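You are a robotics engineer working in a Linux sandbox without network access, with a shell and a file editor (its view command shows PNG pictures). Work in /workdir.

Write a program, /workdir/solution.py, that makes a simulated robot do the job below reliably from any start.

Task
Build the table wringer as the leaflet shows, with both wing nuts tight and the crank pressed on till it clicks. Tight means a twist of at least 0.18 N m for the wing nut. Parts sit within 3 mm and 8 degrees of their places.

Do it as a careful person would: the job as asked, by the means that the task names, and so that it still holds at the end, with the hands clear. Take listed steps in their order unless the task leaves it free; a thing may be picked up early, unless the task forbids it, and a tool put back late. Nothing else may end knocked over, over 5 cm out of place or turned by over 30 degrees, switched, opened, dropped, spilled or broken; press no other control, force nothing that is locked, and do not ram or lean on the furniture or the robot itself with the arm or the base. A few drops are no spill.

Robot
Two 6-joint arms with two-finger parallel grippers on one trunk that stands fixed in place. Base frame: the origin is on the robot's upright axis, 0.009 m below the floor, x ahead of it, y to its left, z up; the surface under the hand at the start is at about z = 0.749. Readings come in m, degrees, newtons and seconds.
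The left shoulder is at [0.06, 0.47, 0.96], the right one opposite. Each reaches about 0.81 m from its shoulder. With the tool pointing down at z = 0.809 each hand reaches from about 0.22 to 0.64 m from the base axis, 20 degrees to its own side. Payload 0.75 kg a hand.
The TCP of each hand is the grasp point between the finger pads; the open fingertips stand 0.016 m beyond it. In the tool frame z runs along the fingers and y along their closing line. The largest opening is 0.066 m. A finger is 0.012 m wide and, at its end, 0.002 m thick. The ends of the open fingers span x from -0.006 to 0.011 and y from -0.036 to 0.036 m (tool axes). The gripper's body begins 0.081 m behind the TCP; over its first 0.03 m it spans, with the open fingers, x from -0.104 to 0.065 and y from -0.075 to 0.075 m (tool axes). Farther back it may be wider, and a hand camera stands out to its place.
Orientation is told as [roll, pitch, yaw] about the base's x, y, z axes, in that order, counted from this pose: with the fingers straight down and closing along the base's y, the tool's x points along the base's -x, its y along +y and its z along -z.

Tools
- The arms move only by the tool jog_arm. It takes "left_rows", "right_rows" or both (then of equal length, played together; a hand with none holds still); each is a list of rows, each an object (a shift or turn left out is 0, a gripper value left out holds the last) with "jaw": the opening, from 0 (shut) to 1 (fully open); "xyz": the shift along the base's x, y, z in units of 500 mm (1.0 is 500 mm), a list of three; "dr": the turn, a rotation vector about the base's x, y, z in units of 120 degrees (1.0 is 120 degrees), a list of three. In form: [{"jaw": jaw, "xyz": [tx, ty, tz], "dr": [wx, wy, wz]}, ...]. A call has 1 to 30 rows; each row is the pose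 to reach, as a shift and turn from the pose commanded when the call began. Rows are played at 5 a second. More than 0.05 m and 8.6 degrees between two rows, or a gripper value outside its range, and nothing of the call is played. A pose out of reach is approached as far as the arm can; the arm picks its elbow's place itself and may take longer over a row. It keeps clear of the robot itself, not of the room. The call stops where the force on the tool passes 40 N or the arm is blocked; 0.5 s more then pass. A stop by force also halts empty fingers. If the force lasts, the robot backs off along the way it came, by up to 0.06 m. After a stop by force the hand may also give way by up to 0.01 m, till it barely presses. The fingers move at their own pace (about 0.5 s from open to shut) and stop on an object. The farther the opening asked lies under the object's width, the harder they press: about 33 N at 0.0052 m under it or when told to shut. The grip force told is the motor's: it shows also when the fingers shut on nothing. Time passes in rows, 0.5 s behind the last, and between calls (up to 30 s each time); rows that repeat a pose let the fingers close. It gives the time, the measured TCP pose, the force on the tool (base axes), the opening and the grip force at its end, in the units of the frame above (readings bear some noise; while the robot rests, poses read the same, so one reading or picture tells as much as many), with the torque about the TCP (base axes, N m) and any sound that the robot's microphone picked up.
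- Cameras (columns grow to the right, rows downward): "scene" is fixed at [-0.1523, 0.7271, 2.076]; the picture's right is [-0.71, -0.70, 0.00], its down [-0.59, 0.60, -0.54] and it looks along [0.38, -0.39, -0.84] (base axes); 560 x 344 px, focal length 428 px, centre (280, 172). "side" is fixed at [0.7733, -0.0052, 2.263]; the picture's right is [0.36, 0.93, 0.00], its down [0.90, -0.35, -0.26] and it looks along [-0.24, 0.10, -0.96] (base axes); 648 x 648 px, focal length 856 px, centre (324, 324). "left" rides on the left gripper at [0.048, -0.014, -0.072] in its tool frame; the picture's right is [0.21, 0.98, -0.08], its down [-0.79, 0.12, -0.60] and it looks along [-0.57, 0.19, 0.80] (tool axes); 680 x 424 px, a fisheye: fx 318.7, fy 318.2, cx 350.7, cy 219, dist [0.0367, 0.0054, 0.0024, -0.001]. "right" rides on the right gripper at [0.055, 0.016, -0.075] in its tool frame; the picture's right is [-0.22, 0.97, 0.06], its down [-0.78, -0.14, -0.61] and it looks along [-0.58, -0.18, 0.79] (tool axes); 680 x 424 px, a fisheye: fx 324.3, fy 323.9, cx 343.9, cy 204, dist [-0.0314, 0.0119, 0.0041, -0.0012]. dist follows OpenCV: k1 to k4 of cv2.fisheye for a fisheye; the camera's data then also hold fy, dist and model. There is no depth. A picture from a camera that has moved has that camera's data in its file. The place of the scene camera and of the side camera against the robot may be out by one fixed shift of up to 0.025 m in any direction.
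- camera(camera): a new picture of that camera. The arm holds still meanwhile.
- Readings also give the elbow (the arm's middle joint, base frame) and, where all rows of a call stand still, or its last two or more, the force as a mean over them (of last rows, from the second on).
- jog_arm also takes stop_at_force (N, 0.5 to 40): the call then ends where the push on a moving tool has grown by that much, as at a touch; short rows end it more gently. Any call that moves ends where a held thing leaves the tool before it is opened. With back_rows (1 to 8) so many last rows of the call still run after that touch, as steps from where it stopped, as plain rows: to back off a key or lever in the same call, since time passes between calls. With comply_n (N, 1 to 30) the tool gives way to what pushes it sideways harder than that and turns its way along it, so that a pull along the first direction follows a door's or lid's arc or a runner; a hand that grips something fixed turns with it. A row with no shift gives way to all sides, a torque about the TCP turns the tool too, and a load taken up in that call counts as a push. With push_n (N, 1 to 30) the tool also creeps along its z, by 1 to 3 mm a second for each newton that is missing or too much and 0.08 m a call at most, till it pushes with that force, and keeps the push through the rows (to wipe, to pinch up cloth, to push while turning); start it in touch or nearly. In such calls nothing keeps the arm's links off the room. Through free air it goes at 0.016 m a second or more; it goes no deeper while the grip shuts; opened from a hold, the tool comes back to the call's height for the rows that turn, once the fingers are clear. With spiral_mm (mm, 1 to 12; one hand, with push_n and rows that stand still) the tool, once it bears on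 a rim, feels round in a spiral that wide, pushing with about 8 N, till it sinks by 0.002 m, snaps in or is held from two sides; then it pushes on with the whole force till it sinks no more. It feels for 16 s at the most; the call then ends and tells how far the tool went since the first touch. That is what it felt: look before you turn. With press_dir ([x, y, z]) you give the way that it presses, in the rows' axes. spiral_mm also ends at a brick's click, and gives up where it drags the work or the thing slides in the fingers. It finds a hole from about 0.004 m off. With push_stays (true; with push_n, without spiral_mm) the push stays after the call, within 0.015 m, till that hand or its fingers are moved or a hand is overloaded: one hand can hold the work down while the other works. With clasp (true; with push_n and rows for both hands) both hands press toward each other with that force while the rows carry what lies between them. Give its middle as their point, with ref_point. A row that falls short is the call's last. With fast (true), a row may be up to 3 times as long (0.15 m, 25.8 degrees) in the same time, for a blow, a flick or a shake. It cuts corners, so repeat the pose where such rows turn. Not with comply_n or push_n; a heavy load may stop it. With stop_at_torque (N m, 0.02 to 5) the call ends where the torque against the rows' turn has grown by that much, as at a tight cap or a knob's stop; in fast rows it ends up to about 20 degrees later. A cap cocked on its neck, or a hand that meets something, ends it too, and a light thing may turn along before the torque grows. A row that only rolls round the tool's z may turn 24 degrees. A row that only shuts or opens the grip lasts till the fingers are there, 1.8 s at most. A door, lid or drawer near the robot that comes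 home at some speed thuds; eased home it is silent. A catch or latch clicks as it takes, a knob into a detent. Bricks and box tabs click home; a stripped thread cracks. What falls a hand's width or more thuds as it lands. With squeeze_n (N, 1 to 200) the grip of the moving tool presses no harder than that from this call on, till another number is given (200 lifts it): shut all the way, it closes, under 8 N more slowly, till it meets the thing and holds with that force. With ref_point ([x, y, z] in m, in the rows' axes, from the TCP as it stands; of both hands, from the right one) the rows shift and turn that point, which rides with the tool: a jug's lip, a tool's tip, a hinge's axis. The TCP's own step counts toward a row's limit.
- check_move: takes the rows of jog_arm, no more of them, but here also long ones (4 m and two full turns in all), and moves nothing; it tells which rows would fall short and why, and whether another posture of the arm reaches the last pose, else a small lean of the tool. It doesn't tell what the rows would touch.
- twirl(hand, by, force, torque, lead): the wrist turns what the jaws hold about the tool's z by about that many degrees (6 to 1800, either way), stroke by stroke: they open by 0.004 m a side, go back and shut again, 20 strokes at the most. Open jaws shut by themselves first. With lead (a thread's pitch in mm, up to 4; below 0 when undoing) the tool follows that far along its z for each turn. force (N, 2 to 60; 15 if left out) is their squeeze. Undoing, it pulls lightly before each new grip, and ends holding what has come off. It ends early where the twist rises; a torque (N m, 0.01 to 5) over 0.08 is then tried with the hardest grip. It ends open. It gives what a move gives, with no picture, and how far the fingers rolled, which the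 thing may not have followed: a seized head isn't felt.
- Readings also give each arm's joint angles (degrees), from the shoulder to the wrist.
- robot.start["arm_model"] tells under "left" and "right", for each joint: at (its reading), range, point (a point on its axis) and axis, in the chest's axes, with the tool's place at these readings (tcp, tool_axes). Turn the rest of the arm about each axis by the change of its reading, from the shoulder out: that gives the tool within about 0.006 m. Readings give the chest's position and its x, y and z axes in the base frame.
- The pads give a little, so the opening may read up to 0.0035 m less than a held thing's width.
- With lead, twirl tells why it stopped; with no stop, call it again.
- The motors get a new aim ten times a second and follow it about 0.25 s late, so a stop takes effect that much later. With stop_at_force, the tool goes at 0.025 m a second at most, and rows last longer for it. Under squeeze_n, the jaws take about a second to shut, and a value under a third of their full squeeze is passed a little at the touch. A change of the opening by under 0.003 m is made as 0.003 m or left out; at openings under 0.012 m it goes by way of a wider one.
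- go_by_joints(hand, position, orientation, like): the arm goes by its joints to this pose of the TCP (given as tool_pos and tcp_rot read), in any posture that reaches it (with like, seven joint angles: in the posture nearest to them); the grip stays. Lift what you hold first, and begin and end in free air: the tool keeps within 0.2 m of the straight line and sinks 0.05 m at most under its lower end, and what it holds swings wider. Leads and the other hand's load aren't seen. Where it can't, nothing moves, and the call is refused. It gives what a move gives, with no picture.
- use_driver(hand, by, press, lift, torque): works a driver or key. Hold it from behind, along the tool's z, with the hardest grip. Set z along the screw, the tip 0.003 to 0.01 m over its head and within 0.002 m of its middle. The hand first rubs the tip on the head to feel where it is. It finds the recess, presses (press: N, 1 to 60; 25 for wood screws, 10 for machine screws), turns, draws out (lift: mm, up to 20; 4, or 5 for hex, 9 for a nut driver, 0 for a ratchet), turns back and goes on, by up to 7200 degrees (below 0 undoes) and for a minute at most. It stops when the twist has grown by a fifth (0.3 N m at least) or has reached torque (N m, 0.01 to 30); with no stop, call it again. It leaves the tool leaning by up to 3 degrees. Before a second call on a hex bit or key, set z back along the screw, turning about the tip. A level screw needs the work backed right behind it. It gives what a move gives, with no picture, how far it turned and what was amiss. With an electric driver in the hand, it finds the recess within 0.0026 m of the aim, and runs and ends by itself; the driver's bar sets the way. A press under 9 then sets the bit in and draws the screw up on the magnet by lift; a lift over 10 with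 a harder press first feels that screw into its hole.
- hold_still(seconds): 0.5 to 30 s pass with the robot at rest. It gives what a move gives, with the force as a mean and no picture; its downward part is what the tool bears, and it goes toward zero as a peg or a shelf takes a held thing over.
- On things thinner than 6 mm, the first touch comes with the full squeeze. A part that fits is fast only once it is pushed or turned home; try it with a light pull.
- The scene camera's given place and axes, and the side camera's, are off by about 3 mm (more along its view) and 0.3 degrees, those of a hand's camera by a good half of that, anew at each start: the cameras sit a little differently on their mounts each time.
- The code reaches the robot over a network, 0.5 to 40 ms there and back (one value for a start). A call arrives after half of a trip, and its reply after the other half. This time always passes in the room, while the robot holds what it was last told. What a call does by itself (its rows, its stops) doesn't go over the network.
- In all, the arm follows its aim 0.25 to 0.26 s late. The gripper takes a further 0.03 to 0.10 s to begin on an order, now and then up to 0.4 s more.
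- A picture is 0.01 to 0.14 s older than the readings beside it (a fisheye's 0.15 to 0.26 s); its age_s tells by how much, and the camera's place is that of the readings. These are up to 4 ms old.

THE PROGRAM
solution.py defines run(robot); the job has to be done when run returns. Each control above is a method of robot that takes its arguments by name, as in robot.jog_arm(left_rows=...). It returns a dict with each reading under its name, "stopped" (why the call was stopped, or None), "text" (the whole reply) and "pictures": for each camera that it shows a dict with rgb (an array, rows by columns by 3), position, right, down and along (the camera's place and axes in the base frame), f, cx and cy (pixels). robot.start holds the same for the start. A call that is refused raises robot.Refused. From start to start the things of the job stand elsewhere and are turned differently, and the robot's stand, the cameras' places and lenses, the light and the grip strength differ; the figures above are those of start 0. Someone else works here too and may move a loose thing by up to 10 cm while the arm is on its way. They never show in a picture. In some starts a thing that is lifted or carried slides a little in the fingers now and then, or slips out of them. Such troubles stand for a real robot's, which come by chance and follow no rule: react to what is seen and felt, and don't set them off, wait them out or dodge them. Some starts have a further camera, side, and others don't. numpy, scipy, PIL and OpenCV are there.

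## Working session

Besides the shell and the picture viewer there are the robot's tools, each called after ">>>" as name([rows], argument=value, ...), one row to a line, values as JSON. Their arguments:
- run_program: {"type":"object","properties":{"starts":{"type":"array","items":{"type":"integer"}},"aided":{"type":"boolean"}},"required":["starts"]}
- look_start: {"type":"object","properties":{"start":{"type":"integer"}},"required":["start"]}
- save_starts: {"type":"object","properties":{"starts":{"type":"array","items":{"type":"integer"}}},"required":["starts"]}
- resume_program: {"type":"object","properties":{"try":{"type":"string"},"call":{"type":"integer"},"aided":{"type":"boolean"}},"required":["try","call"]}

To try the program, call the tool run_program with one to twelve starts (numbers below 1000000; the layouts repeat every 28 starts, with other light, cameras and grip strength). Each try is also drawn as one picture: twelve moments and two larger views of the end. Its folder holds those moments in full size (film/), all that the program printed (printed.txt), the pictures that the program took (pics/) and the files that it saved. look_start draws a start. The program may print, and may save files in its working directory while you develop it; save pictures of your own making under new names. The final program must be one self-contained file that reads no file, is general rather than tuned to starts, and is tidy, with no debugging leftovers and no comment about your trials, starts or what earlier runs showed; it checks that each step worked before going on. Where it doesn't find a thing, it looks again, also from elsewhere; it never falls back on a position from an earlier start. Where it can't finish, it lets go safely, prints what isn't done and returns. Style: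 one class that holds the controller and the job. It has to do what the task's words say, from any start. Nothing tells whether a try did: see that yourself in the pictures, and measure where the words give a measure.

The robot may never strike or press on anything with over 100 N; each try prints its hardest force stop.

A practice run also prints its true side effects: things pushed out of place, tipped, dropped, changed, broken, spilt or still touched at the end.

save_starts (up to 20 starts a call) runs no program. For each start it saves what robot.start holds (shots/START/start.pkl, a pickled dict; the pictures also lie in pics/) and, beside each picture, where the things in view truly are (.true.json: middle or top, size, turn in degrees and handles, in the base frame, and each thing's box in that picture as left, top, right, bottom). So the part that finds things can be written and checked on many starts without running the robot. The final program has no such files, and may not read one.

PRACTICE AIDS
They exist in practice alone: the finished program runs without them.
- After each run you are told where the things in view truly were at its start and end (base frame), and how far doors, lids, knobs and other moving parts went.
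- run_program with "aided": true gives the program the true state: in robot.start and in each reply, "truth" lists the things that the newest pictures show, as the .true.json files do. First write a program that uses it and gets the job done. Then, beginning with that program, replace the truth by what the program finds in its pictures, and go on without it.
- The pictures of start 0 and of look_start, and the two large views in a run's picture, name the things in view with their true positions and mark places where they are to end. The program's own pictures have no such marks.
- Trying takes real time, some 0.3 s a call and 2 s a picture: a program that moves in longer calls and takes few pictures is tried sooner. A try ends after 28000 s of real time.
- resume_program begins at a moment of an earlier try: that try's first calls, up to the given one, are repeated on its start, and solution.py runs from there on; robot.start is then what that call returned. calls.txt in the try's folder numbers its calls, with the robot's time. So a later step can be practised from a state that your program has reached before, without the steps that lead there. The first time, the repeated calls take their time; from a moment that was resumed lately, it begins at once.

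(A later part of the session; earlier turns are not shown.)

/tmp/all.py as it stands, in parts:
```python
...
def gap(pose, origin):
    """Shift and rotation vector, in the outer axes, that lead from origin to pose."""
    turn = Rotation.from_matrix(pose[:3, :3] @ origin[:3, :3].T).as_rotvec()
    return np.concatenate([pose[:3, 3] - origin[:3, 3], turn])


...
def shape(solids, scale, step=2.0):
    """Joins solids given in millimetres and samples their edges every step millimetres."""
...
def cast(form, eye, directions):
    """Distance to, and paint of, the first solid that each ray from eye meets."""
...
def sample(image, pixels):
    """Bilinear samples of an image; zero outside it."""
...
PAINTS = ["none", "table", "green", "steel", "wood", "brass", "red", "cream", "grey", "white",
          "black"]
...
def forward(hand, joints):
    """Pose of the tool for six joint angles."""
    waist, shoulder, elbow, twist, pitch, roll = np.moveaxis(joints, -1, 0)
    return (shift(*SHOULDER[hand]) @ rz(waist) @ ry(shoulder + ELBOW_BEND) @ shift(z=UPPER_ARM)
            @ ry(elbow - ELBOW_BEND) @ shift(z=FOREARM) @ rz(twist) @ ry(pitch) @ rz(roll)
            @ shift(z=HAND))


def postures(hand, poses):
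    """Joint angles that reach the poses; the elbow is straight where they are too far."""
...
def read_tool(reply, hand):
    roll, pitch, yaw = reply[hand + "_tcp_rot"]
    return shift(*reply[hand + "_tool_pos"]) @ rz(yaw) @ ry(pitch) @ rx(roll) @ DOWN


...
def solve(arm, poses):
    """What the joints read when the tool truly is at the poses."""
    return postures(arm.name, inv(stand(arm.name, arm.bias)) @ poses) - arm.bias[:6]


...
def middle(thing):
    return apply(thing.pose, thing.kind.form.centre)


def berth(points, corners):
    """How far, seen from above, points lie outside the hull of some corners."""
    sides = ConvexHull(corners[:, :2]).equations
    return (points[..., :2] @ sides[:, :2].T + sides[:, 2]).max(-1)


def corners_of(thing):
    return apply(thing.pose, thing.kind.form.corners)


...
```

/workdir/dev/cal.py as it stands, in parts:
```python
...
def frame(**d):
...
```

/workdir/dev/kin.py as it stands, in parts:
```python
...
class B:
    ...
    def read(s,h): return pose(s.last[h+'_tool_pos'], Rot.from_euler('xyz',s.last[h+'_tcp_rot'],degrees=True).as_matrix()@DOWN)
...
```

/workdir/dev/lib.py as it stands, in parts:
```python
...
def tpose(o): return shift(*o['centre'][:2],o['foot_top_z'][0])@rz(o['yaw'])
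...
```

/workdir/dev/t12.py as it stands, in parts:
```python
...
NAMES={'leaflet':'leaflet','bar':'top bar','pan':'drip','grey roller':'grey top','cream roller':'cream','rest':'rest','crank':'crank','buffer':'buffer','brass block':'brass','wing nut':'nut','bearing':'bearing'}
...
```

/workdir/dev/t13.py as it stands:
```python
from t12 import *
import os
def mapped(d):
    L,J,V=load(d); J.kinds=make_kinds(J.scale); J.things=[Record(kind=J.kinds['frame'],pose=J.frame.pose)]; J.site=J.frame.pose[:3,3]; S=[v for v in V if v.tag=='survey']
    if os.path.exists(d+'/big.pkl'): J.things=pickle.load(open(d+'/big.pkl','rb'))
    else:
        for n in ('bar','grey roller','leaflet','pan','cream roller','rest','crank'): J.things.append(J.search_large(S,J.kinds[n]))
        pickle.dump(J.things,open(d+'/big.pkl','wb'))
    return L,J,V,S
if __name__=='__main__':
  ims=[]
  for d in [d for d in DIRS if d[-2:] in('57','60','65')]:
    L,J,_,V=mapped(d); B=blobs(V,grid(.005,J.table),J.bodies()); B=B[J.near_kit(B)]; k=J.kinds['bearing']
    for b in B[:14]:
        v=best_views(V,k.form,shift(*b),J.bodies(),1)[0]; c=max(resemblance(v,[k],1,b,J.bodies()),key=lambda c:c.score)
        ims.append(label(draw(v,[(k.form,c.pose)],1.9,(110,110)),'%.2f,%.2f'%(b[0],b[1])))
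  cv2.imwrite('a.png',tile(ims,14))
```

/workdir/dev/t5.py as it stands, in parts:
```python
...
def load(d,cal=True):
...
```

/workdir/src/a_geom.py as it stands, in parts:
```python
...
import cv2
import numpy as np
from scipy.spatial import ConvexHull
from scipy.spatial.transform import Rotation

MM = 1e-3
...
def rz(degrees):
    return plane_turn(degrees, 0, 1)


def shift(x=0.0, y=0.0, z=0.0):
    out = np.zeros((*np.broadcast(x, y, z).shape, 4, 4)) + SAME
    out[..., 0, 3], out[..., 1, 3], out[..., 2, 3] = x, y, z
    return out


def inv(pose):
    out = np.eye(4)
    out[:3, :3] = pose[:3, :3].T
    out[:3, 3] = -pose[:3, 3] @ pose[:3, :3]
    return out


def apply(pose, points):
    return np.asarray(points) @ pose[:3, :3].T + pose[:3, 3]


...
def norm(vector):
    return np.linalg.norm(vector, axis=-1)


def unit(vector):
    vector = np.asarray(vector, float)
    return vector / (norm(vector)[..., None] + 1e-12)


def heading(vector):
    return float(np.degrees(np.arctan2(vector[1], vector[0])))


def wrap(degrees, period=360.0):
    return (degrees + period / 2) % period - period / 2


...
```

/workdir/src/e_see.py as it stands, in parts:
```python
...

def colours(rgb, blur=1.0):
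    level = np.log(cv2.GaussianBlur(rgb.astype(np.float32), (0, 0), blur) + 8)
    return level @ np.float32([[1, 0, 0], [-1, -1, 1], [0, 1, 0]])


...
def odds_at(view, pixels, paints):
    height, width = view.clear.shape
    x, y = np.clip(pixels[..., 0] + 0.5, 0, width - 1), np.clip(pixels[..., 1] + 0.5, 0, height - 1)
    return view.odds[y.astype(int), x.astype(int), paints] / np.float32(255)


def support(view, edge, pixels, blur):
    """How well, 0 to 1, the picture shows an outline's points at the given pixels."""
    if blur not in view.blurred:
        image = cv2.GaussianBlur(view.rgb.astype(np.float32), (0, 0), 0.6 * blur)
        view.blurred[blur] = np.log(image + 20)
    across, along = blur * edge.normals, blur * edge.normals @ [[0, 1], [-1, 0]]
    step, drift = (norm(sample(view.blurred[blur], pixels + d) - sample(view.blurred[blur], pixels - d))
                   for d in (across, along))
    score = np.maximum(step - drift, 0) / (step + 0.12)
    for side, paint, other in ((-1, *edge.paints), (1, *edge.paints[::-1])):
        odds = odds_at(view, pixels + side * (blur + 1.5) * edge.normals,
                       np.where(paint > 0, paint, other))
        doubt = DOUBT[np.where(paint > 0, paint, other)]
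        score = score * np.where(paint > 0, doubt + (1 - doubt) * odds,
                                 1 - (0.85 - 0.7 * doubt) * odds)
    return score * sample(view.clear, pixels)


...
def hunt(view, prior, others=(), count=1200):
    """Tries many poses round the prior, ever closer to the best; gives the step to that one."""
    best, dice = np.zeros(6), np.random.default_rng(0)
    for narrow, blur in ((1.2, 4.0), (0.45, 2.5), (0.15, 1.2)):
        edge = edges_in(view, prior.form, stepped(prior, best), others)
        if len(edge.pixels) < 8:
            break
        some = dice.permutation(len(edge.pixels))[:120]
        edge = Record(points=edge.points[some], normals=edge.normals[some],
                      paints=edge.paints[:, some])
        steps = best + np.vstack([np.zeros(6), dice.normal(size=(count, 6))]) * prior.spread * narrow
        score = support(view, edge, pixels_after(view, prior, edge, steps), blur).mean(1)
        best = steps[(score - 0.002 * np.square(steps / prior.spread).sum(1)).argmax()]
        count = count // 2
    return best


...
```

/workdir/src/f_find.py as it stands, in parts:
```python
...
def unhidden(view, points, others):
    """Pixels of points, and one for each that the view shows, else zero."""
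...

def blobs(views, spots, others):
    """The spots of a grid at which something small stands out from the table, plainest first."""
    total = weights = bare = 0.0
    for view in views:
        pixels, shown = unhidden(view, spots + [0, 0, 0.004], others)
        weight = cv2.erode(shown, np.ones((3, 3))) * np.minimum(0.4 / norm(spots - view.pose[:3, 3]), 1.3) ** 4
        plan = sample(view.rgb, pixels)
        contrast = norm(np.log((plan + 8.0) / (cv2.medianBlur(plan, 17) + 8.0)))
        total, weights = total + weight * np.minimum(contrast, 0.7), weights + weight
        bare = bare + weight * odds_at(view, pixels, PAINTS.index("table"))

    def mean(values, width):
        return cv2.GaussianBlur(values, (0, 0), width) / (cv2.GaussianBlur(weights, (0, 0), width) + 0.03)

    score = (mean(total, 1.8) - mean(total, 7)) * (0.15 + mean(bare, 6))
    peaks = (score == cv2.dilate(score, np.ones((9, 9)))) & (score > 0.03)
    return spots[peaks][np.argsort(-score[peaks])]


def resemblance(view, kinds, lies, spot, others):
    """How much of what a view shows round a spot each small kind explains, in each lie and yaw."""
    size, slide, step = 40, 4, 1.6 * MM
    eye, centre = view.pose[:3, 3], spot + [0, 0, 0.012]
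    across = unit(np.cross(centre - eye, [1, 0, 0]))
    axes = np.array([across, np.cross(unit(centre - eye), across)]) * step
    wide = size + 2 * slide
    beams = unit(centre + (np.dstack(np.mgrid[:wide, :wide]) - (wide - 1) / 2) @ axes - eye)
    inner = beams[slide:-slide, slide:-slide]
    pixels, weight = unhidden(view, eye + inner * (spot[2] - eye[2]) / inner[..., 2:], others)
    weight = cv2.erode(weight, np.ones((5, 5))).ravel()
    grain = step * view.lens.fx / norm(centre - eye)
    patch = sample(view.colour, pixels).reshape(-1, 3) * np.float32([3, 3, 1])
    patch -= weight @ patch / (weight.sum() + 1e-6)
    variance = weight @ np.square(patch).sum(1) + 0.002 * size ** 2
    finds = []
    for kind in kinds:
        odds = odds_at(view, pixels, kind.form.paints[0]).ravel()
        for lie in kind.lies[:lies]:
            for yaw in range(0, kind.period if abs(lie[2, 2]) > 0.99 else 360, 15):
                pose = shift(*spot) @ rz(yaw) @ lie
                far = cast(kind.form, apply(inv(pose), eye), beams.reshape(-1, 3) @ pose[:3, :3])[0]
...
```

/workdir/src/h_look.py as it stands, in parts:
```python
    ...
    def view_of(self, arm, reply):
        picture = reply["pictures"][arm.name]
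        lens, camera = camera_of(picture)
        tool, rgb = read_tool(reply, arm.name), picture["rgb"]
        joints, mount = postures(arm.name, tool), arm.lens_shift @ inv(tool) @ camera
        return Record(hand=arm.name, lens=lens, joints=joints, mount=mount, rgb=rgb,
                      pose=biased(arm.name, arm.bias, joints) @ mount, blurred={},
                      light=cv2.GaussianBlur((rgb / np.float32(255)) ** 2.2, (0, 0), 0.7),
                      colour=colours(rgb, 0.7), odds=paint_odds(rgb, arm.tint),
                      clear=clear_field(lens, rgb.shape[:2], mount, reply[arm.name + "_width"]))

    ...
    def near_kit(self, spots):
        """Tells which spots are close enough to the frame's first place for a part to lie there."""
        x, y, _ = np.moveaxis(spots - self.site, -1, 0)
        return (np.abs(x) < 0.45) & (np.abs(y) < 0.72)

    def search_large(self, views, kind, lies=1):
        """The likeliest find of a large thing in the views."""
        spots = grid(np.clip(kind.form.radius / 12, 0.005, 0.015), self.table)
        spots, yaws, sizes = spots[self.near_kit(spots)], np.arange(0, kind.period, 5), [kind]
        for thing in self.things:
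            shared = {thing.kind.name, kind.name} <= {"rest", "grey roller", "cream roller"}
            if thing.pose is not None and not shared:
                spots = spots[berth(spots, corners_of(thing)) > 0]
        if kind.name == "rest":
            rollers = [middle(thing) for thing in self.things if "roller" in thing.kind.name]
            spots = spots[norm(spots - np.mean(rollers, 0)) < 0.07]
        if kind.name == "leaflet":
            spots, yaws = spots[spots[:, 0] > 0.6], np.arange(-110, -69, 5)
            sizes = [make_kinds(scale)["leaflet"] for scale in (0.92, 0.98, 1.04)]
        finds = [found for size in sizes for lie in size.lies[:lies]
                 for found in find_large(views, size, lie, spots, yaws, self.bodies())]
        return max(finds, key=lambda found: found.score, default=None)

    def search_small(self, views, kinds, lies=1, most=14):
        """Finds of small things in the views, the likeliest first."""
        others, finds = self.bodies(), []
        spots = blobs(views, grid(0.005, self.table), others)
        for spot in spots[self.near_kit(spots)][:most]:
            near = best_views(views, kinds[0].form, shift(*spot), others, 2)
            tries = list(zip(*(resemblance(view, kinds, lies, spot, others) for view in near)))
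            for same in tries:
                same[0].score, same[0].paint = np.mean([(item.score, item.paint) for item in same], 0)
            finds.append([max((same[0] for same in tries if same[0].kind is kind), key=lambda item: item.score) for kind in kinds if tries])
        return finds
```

View /workdir/dev/a.png

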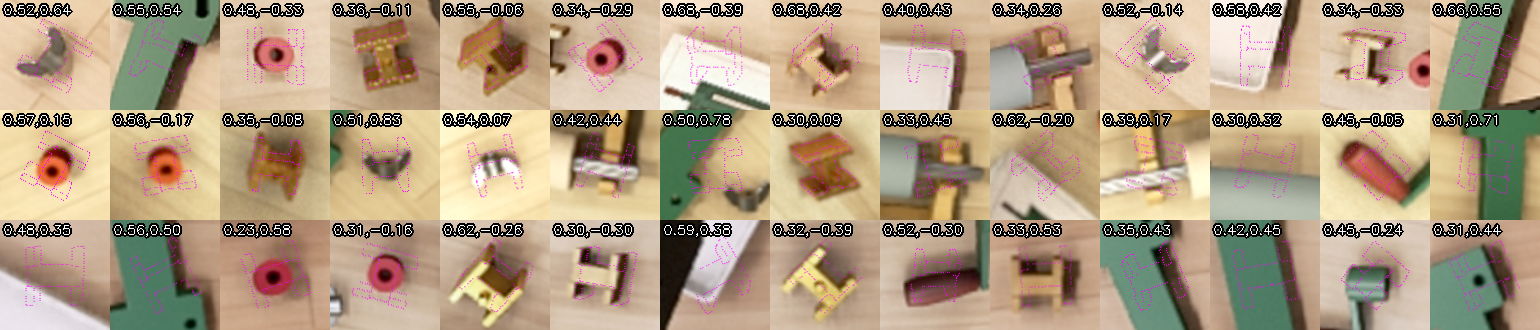

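```bash
cd /workdir && python - <<'E'
p='/workdir/src/f_find.py'; s=open(p).read()
s=s[:s.index('def blobs')]+'''def blobs(views, spots, others):
    """The spots of a grid at which something small stands out from the table, plainest first."""
    contrast, bare, weights = 0.0, 0.0, 0.03
    for view in views:
        pixels, shown = unhidden(view, spots + [0, 0, 0.004], others)
        nearness = np.minimum(0.4 / norm(spots - view.pose[:3, 3]), 1.3)
        weight, plan = cv2.erode(shown, np.ones((3, 3))) * nearness ** 4, sample(view.rgb, pixels)
        odd = norm(np.log((plan + 8.0) / (cv2.medianBlur(plan, 17) + 8.0)))
        contrast, weights = contrast + weight * np.minimum(odd, 0.45), weights + weight
        bare = bare + weight * odds_at(view, pixels, PAINTS.index("table"))
    score = ((blur(contrast / weights, 2.2) - blur(contrast / weights, 6))
             * (0.15 + blur(bare, 6) / blur(weights, 6)))
    peaks = (score == cv2.dilate(score, np.ones((9, 9)))) & (score > 0.012)
    return spots[peaks][np.argsort(-score[peaks])]


def shading(form, pose, eye, beams, softness):
    """Four layers that a shape's picture is made of: its top, itself, its shadow and the ground."""
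    far, higher = (cast(form, apply(inv(pose), eye + [0, 0, up]), beams.reshape(-1, 3) @ pose[:3, :3])[0]
                   .reshape(beams.shape[:2]) for up in (0, 1e-4))
    top, whole = (blur(np.float32(mask), softness) for mask in (higher > far + 0.9e-4, far < 9))
    return np.dstack([top, whole, blur(whole, 3) * (1 - whole), np.ones_like(whole)])


def resemblance(view, kinds, lies, spot, others):
    """How much of what a view shows round a spot each small kind explains, in each lie and yaw."""
    size, slide, step = 36, 5, 1.7 * MM
    eye, centre = view.pose[:3, 3], spot + [0, 0, 0.012]
    across = unit(np.cross(centre - eye, [1, 0, 0]))
    axes = np.array([across, np.cross(unit(centre - eye), across)]) * step
    cells = np.dstack(np.mgrid[:size + 2 * slide, :size + 2 * slide]) - (size - 1) / 2 - slide
    beams = unit(centre + cells @ axes - eye)
    inner = beams[slide:-slide, slide:-slide]
    pixels, weight = unhidden(view, eye + inner * (spot[2] - eye[2]) / inner[..., 2:], others)
    weight = cv2.erode(weight, np.ones((5, 5))).ravel()
    grain = norm(centre - eye) / view.lens.fx / step
    patch = sample(colours(view.rgb, max(0.5, 0.4 / grain)), pixels).reshape(-1, 3) * np.float32([3, 3, 1])
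    patch -= weight @ patch / (weight.sum() + 1e-6)
    variance = weight @ np.square(patch).sum(1) + 0.003 * size ** 2
    finds = []
    for kind, lie in ((kind, lie) for kind in kinds for lie in kind.lies[:lies]):
        odds = odds_at(view, pixels, kind.form.paints[0]).ravel()
        for yaw in range(0, kind.period if abs(lie[2, 2]) > 0.99 else 360, 15):
            pose = shift(*spot) @ rz(yaw) @ lie
            layers = shading(kind.form, pose, eye, beams, np.hypot(0.6, 0.8 * grain))
            slid = sliding_window_view(layers, (size, size), (0, 1)).reshape(-1, 4, size * size)
            seen = slid * weight
            factors = np.linalg.solve(seen @ slid.transpose(0, 2, 1) + np.eye(4), seen @ patch)
            explained = (factors * (seen @ patch)).sum((1, 2)) / variance
            if kind.name == "bearing":
                explained *= np.clip(0.4 + 1.5 * factors[:, 0, 2], 0.3, 1)
            best = explained.argmax()
            beam = centre + (slide - np.array(divmod(best, 2 * slide + 1))) @ axes - eye
            place = eye + beam * (centre[2] - eye[2]) / beam[2]
            paint = seen[best, 1] @ odds / (slid[best, 1].sum() + 1)
            finds.append(Record(kind=kind, pose=shift(*(place - centre)) @ pose, score=explained[best],
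                                paint=paint, f=factors[best]))
    return finds
'''
open(p,'w').write(s)
p='/workdir/src/e_see.py'; s=open(p).read()
s=s.replace('''def colours(rgb, blur=1.0):
    level = np.log(cv2.GaussianBlur(rgb.astype(np.float32), (0, 0), blur) + 8)
''','''def blur(image, width):
    return cv2.GaussianBlur(image, (0, 0), width)


def colours(rgb, softness=1.0):
    level = np.log(blur(rgb.astype(np.float32), softness) + 8)
''')
a=s.index('def support'); b=s.index('DOUBT = ')
s=s[:a]+s[a:b].replace('cv2.GaussianBlur(view.rgb.astype(np.float32), (0, 0), 0.6 * blur)','BL').replace('blurred','BD').replace('blur','span').replace('BD','blurred').replace('BL','blur(view.rgb.astype(np.float32), 0.6 * span)')+s[b:]
s=s.replace('for narrow, blur in','for narrow, span in').replace('steps), blur)','steps), span)')
open(p,'w').write(s)
p='/workdir/src/a_geom.py'; s=open(p).read()
s=s.replace('import numpy as np\n','import numpy as np\nfrom numpy.lib.stride_tricks import sliding_window_view\n')
open(p,'w').write(s)
p='/workdir/src/h_look.py'; s=open(p).read()
s=s.replace("colour=colours(rgb, 0.7), ","").replace('''        for spot in spots[self.near_kit(spots)][:most]:''','''        for thing in self.things:
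            if thing.pose is not None and thing.kind.name in ("frame", "leaflet", "pan", "crank"):
                spots = spots[berth(spots, corners_of(thing)) > 0.004]
        for spot in spots[self.near_kit(spots)][:most]:''').replace('''        if kind.name == "rest":
            rollers = [middle(thing) for thing in self.things if "roller" in thing.kind.name]
            spots = spots[norm(spots - np.mean(rollers, 0)) < 0.07]
''','''        if kind.name == "rest":
            rollers = [middle(thing) for thing in self.things if "roller" in thing.kind.name]
            spots, yaws = spots[norm(spots - np.mean(rollers, 0)) < 0.07], np.arange(60, 121, 2)
''')
open(p,'w').write(s)
E
cat > dev/t14.py <<'E'
from t13 import *
for d in [d for d in DIRS if '010' in d][int(sys.argv[1])::2]:
    L,J,_,V=mapped(d); G=J.frame.pose@inv(tpose(tr(L,'frame')[0])); s=d[-2:]; K=[k for k in J.kinds.values() if k.small]; t0=time.time()
    def err(c): return min([(norm((middle(c)-apply(G,o['centre']))[:2]),o) for o in tr(L,NAMES[c.kind.name]) if 'caddy' not in o['name']],key=lambda a:a[0])
    for C in J.search_small(V,K,1,12):
        t=[i for i,c in enumerate(C) if err(c)[0]<.012]
        s+='|'+' '.join('%s%.0f/%.0f'%(('RBWN' if i in t else 'rbwn')[i],c.score*100,c.paint*100) for i,c in enumerate(C) if i in t or c.score*(.3+c.paint)==max(c.score*(.3+c.paint) for c in C))
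        if 2 in t and abs(wrap(heading(C[2].pose[:3,0])-err(C[2])[1]['yaw'],180))>15: s+='Y'
    print(s,'%.0fs'%(time.time()-t0),flush=True)
E
dev/par t14.py
```

```text
57|N75/47|R87/90|B75/88|b19/23|B86/77|W62/91|N49/47|R78/92|b43/1|W20/53|n30/10|b53/5 2s
62|N61/43|w21/33|R92/94|w17/50|R92/96|b51/2|b17/3|B76/61|W67/62|b31/1|b48/0|N67/41 2s
70|B85/73|R87/85|B81/74|N58/73|n42/28|N76/72|w20/21|W68/40|W77/68|n74/5|R92/91|b39/0 2s
74|W70/87|b46/0|R93/96|n52/21|B82/84|R89/95|b53/9|b59/0|n44/32|b48/5|N71/70|b42/0 2s
78|R89/87|b38/0|B65/47|b60/2|W77/44|B78/81 w72/94|R85/86|N50/69|w18/44|b39/0|N36/53|b49/1 2s
83|N52/31|B74/85 w71/97|N70/40|W64/71|b30/8|b51/1|b36/1|b55/1|W59/47|b49/1|b50/1|B74/68 2s
60|R89/90|R88/91|N62/87|N74/78|n52/3|B81/85|b38/6|b41/0|B78/73|b30/9|n33/0|b33/1 2s
65|w44/51|B64/59 w57/75|W33/54Y|R90/94|W55/97|R94/98|N53/65|b40/1|w27/24|B76/65|w25/37|w27/27 2s
71|W80/64|W66/91|R90/87|b6/0|N61/81|b64/1|B67/41 w61/52|b10/0|B68/62|N66/41|b48/1|b47/1 2s
75|w29/32|N60/66|R90/87|B73/67|W57/63|R86/88|B73/79|N39/64|W59/82|b26/12|w42/27|b51/5 2s
80|R93/96|R92/97|N54/81|b21/7|N66/81|b14/7|b30/7|n32/49|b48/6|W59/52|b52/1|W55/42 2s
```

```bash
cd /workdir && python - <<'E'
p='/workdir/src/f_find.py'; s=open(p).read()
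s=s.replace('''    patch -= weight @ patch''','''    bare = odds_at(view, pixels, PAINTS.index("table")).ravel()
    patch -= weight @ patch''').replace('''f=factors[best]))''','''bare=(weight - seen[best, 1]) @ bare / ((weight - seen[best, 1]).sum() + 50)))''')
open(p,'w').write(s)
p='/workdir/src/h_look.py'; s=open(p).read()
s=s.replace("same[0].score, same[0].paint = np.mean([(item.score, item.paint)","same[0].score, same[0].paint, same[0].bare = np.mean([(item.score, item.paint, item.bare)")
open(p,'w').write(s)
E
cat > dev/t14.py <<'E'
from t13 import *
for d in [d for d in DIRS if '010' in d][int(sys.argv[1])::2]:
    L,J,_,V=mapped(d); G=J.frame.pose@inv(tpose(tr(L,'frame')[0])); s=d[-2:]; K=[k for k in J.kinds.values() if k.small]; t0=time.time()
    def err(c): return min([(norm((middle(c)-apply(G,o['centre']))[:2]),o) for o in tr(L,NAMES[c.kind.name]) if 'caddy' not in o['name']],key=lambda a:a[0])
    A=J.search_small(V,K,1,60)
    for n,C in enumerate(A):
        t=[i for i,c in enumerate(C) if err(c)[0]<.012]
        for i,c in enumerate(C):
            if i in t and (i>1 or n>11) or not t and c.score*c.paint>.11: s+=' %d%s%.0f/%.0f/%.0f'%(n,('RBWN' if t else 'rbwn')[i],c.score*100,c.paint*100,c.bare*100)+('' if t else min(J.things,key=lambda o:berth(middle(c),corners_of(o))).kind.name[:2]+'%.0f'%(1e3*min(berth(middle(c),corners_of(o)) for o in J.things)))
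    print(s,len(A),flush=True)
E
dev/par t14.py
```

```text
57 0N75/47/94 5W62/91/88 6N49/47/94 9W20/53/88 12w27/77/82re7 21w48/27/76gr12 23n47/26/64ba89 27n29/68/54ba119 32b60/28/91gr-7 32w39/50/91gr-7 43w35/73/66ba142 43n36/67/61ba140 60
62 0N61/43/94 8W67/62/93 11N67/41/92 12W67/44/93 13B67/59/86 22w37/43/91ba-10 24n33/86/50cr348 25w24/47/32gr141 25n27/71/37gr153 26n24/88/57ba79 28n33/84/47gr206 29w25/61/92ba25 34w39/28/53fr12 39n40/66/66ba312 40n26/88/51cr326 49n51/62/70ba231 54n42/53/50pa223 57n27/84/51cr380 58n20/85/41gr276 60
70 3N58/73/93 4n42/28/93cr6 5N76/72/94 7W68/40/91 8W77/68/91 14n28/49/49le315 15n35/74/51gr327 19n30/80/50le377 22n30/82/58cr373 30n22/49/50le253 31w37/30/56ba229 33n27/85/42le208 39n28/84/36re205 43n47/38/69ba103 52n26/59/40re141 53n25/66/32re93 54n28/77/55cr430 56n24/55/78ba171 60
74 0W70/87/93 8n44/32/77gr18 10N71/70/73 12n48/96/51le21 14N49/79/86 15B79/63/77 17W71/59/84 25n29/87/42le245 26n28/58/40le241 28n22/52/35le227 30n22/88/42le228 32n25/78/51le253 34n25/75/53le230 36n25/57/35le215 41n35/78/41gr55 46n24/65/30le213 47n32/51/46le60 52n51/45/44ba88 53n30/71/29gr46 57r56/23/62ba189 57n46/73/58ba189 58n47/48/44ba105 60
78 4W77/44/91 7N50/69/92 10N36/53/85 21W61/88/92 27n27/87/73ba158 28n42/86/38le348 29n31/78/53ba289 30n41/37/71pa212 32n27/87/46le240 33n32/77/32le233 36n37/73/34le229 42n26/88/54ba76 45n30/50/42le226 47w33/45/91ba-8 59n40/80/39le231 60
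83 0N52/31/90 2N70/40/94 3W64/71/93 8W59/47/93 12R87/87/91 14R88/86/92 23n41/76/37le215 26n35/71/63ba155 27n37/57/38le221 28n37/77/44le304 29n52/50/69ba251 30n35/72/43cr323 31n37/85/39le213 32n31/61/50le212 33n44/73/44cr352 42n49/44/68ba131 44n43/33/52ba133 60
60 2N62/87/83 3N74/78/93 18W35/74/92 23w19/60/92pa22 26w40/29/90re-14 29W72/55/82 35r45/43/67ba297 35n36/51/64ba294 60
65 0w44/51/86fr16 2W33/54/92 4W55/97/87 6N53/65/91 15N14/67/88 16w31/48/90gr1 17w39/74/86gr24 19n40/63/41cr30 21b47/37/82gr15 21w21/81/81gr19 22b41/37/79gr59 22w35/60/75gr66 24b47/46/52gr25 24w48/68/69gr26 25b56/33/81gr14 25w24/79/78gr14 26n47/65/46cr110 31n33/66/39le225 33n21/59/41le132 35n31/79/40cr207 37w22/52/89ba234 39n64/53/37cr30 40w44/42/57re30 40n48/48/57re32 43w32/37/62ba195 43n31/47/40ba166 44n36/55/33le100 47n43/61/32le99 48n35/33/54ba79 51n33/56/32le100 54w38/36/49re-44 54n40/64/42re-45 55w37/45/89gr0 58n36/49/69gr105 59n39/55/41re-43 60
71 0W80/64/93 1W66/91/93 4N61/81/92 9N66/41/95 12w29/44/92ba183 17n41/72/70cr299 20R92/89/92 29n35/53/79cr227 31n34/85/39le297 36n31/71/66cr354 37n33/81/36le352 38n41/86/36le227 39n38/82/48le211 40n31/95/32re293 41n47/93/71ba126 42n28/78/34le214 43n26/80/33le224 46n40/95/54ba119 48n32/83/37le211 51n48/29/82ba187 60
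75 1N60/66/92 4W57/63/94 7N39/64/93 8W59/82/92 10w42/27/82le1 18w37/62/64ba270 18n25/63/54ba272 21n33/85/70ba213 29w22/61/68ba264 29n33/59/64ba263 40n71/18/92pa1 42n41/97/47ba196 43n22/81/53ba273 47w36/68/66ba301 47n37/49/64ba297 54n31/87/35gr369 57n29/80/65ba212 60
80 2N54/81/92 4N66/81/93 7n32/49/46cr370 9W59/52/93 11W55/42/94 13B72/84/88 14B71/76/88 26n28/75/43le183 27n35/75/39cr366 28n34/74/33le192 33n30/64/36le210 36n42/36/88cr15 41r29/38/64ba50 45n31/79/38le190 46n31/83/60cr454 53n43/78/48ba78 56n17/68/39fr198 57n26/75/36gr96 58n56/26/82ba303 59r54/56/63ba83 59w25/48/74ba83 59n42/32/59ba83 60
```

```bash
cd /workdir/dev
python - <<'E'
from lib import *
for d in ('007_start13','009_start13'):
    try: M=[m for m in pickle.load(open(f'/workdir/runs/{d}/moves.pkl','rb')) if m[0]=='left']
    except Exception as e: print(e); continue
    D=[];Tq=[]
    for h,tag,C,r in M:
        if r['stopped']: break
        q=postures(h,read_tool(r,h)); Jm=np.array([gap(forward(h,q+.01*e),forward(h,q))/np.radians(.01) for e in np.eye(6)])
        D.append(q-postures(h,C)); Tq.append(Jm@[*r['left_ft_force'],*r['left_moment']])
    D=np.array(D);Tq=np.array(Tq)
    for j in range(6): p=np.polyfit(Tq[:,j],np.radians(D[:,j]),1); print(d,j,'K %.0f'%(1/p[0]),'range',np.ptp(D[:,j]).round(1),'corr %.2f'%np.corrcoef(D[:,j],Tq[:,j])[0,1])
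E
grep -v '^pic' ../runs/007_start13/out.txt | cut -c1-170 | tail -22
```

```text
007_start13 0 K 68 range 6.1 corr 0.98
007_start13 1 K 515 range 2.9 corr 0.67
007_start13 2 K 318 range 3.1 corr 0.94
007_start13 3 K 80 range 2.4 corr 0.98
007_start13 4 K 221 range 2.4 corr 0.81
007_start13 5 K 9 range 5.7 corr 0.96
009_start13 0 K 71 range 5.8 corr 0.99
009_start13 1 K 1086 range 1.5 corr 0.47
009_start13 2 K 198 range 3.3 corr 0.71
009_start13 3 K 74 range 2.1 corr 0.97
009_start13 4 K -2381 range 1.8 corr -0.05
009_start13 5 K 7 range 4.4 corr 0.97
 l t 24.4 p [0.5184 0.3397 0.8915] err [ 5.6 -1.5 -0.7] dq [ 0.28  1.29 -1.96 -0.6   0.97  2.68] F [17.9, -4.0, 2.1] M [0.01, 0.06, -0.43] w 0.0209 33.1 q [-15.6  28.6  8
>> pullup 1 [-0.2  0.   0. ] [17.9, -4.0, 2.1] 0.0209 [0.658, 0.362, 0.855] 0.0 0.962 True
 l t 25.5 p [0.5172 0.3401 0.8916] err [10.4 -1.1 -4.6] dq [ 0.48  1.93 -2.37 -0.6   0.04  3.08] F [28.2, -7.8, -4.7] M [-0.13, 0.08, -0.44] w 0.0207 32.8 q [-15.6  27.9 
>> pullup 2 [-1.4  0.4  0.1] [28.2, -7.8, -4.7] 0.0207 [0.658, 0.362, 0.855] 0.0 0.962 True
 l t 26.7 p [0.5111 0.3422 0.8917] err [10.3  1.  -8.5] dq [ 0.69  2.35 -2.13 -0.5  -0.11  3.59] F [26.4, -5.5, -9.1] M [-0.12, -0.29, -0.39] w 0.0209 32.6 q [-15.6  27. 
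>> pullup 3 [-7.5  2.5  0.2] [26.4, -5.5, -9.1] 0.0209 [0.651, 0.363, 0.855] 0.0 0.962 True
 l t 27.8 p [0.5033 0.3443 0.8918] err [  8.5   3.1 -12.4] dq [ 0.9   2.56 -1.76 -0.5  -0.2   3.8 ] F [24.8, -4.4, -10.7] M [-0.13, -0.4, -0.45] w 0.0209 33.1 q [-15.6  2
>> pullup 4 [-15.3   4.6   0.3] [24.8, -4.4, -10.7] 0.0209 [0.644, 0.364, 0.855] -1.0 0.962 True
 l t 28.8 p [0.5036 0.3443 0.8917] err [ 0.2 -1.4  3.5] dq [ 0.06  0.14 -0.98 -0.5   1.33  2.96] F [5.0, -2.0, -0.7] M [0.09, -0.2, -0.4] w 0.0209 32.9 q [-15.6  25.9  86
 l t 29.9 p [0.5035 0.3445 0.8916] err [  0.1 -16.2   1.4] dq [-1.45  0.87 -1.74 -1.1   1.27  1.95] F [11.3, -6.3, 3.4] M [0.12, -0.15, -0.32] w 0.0209 33.1 q [-15.3  25.
>> lat 1 [-0.1  0.2 -0.1] [11.3, -6.3, 3.4] 0.0209 [0.644, 0.364, 0.855] -1.0 0.962 True
 l t 31.1 p [0.5032 0.3448 0.8915] err [ -0.2 -30.9  -0.7] dq [-3.09  1.31 -2.05 -1.7   0.73  1.61] F [16.2, -12.0, 0.8] M [0.15, -0.26, -0.18] w 0.0207 32.9 q [-15.1  25
>> lat 2 [-0.4  0.5 -0.2] [16.2, -12.0, 0.8] 0.0207 [0.644, 0.364, 0.855] -1.0 0.962 True
 l t 32.2 p [0.5011 0.35   0.8912] err [ -2.3 -40.7  -3. ] dq [-4.16  1.47 -1.81 -2.4   0.44  2.04] F [14.7, -15.2, -1.5] M [-0.09, -0.27, -0.2] w 0.0205 33.0 q [-14.3  2
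>> lat 3 [-2.5  5.7 -0.5] [14.7, -15.2, -1.5] 0.0205 [0.642, 0.366, 0.855] -2.0 0.962 True
 l t 33.3 p [0.4987 0.3597 0.8907] err [ -4.7 -46.   -5.5] dq [-4.85  1.74 -1.62 -2.5   0.88  2.75] F [8.2, -15.2, -1.8] M [-0.22, -0.44, -0.33] w 0.0207 32.9 q [-13.1  2
>> lat 4 [-4.9 15.4 -1. ] [8.2, -15.2, -1.8] 0.0207 [0.64, 0.37, 0.855] -3.0 0.962 True
 l t 34.5 p [0.4957 0.3742 0.8896] err [ -7.7 -46.5  -8.6] dq [-5.05  1.83 -1.19 -2.5   1.26  3.35] F [4.7, -13.7, -5.0] M [-0.26, -0.5, -0.49] w 0.0214 33.4 q [-11.4  24
>> lat 5 [-7.9 29.9 -2.1] [4.7, -13.7, -5.0] 0.0214 [0.637, 0.376, 0.855] -6.0 0.962 True
 l t 36.2 p [0.4963 0.3748 0.8898] err [0.9 4.8 1.6] dq [ 0.84  0.57 -1.28 -0.6   1.91  5.44] F [2.8, 1.9, 7.9] M [-0.11, -0.05, -0.7] w 0.0218 33.4 q [-12.1  23.9  89.8 
 l t 37.4 p [0.4939 0.3712 0.8876] err [-1.5  1.2 -0.6] dq [ 0.44  0.57 -0.78 -0.9   1.61  0.84] F [-0.4, 0.6, 0.2] M [-0.04, -0.08, 0.01] w 0.0657 0.1 q [-12.5  23.9  90
 l t 38.7 p [0.4939 0.37   0.9952] err [ -1.5   0.  -13. ] dq [ 0.34  2.03 -0.57 -0.9   1.45  0.54] F [0.6, -0.2, -2.7] M [-0.03, -0.08, -0.05] w 0.0657 0.0 q [-12.6  19.
```

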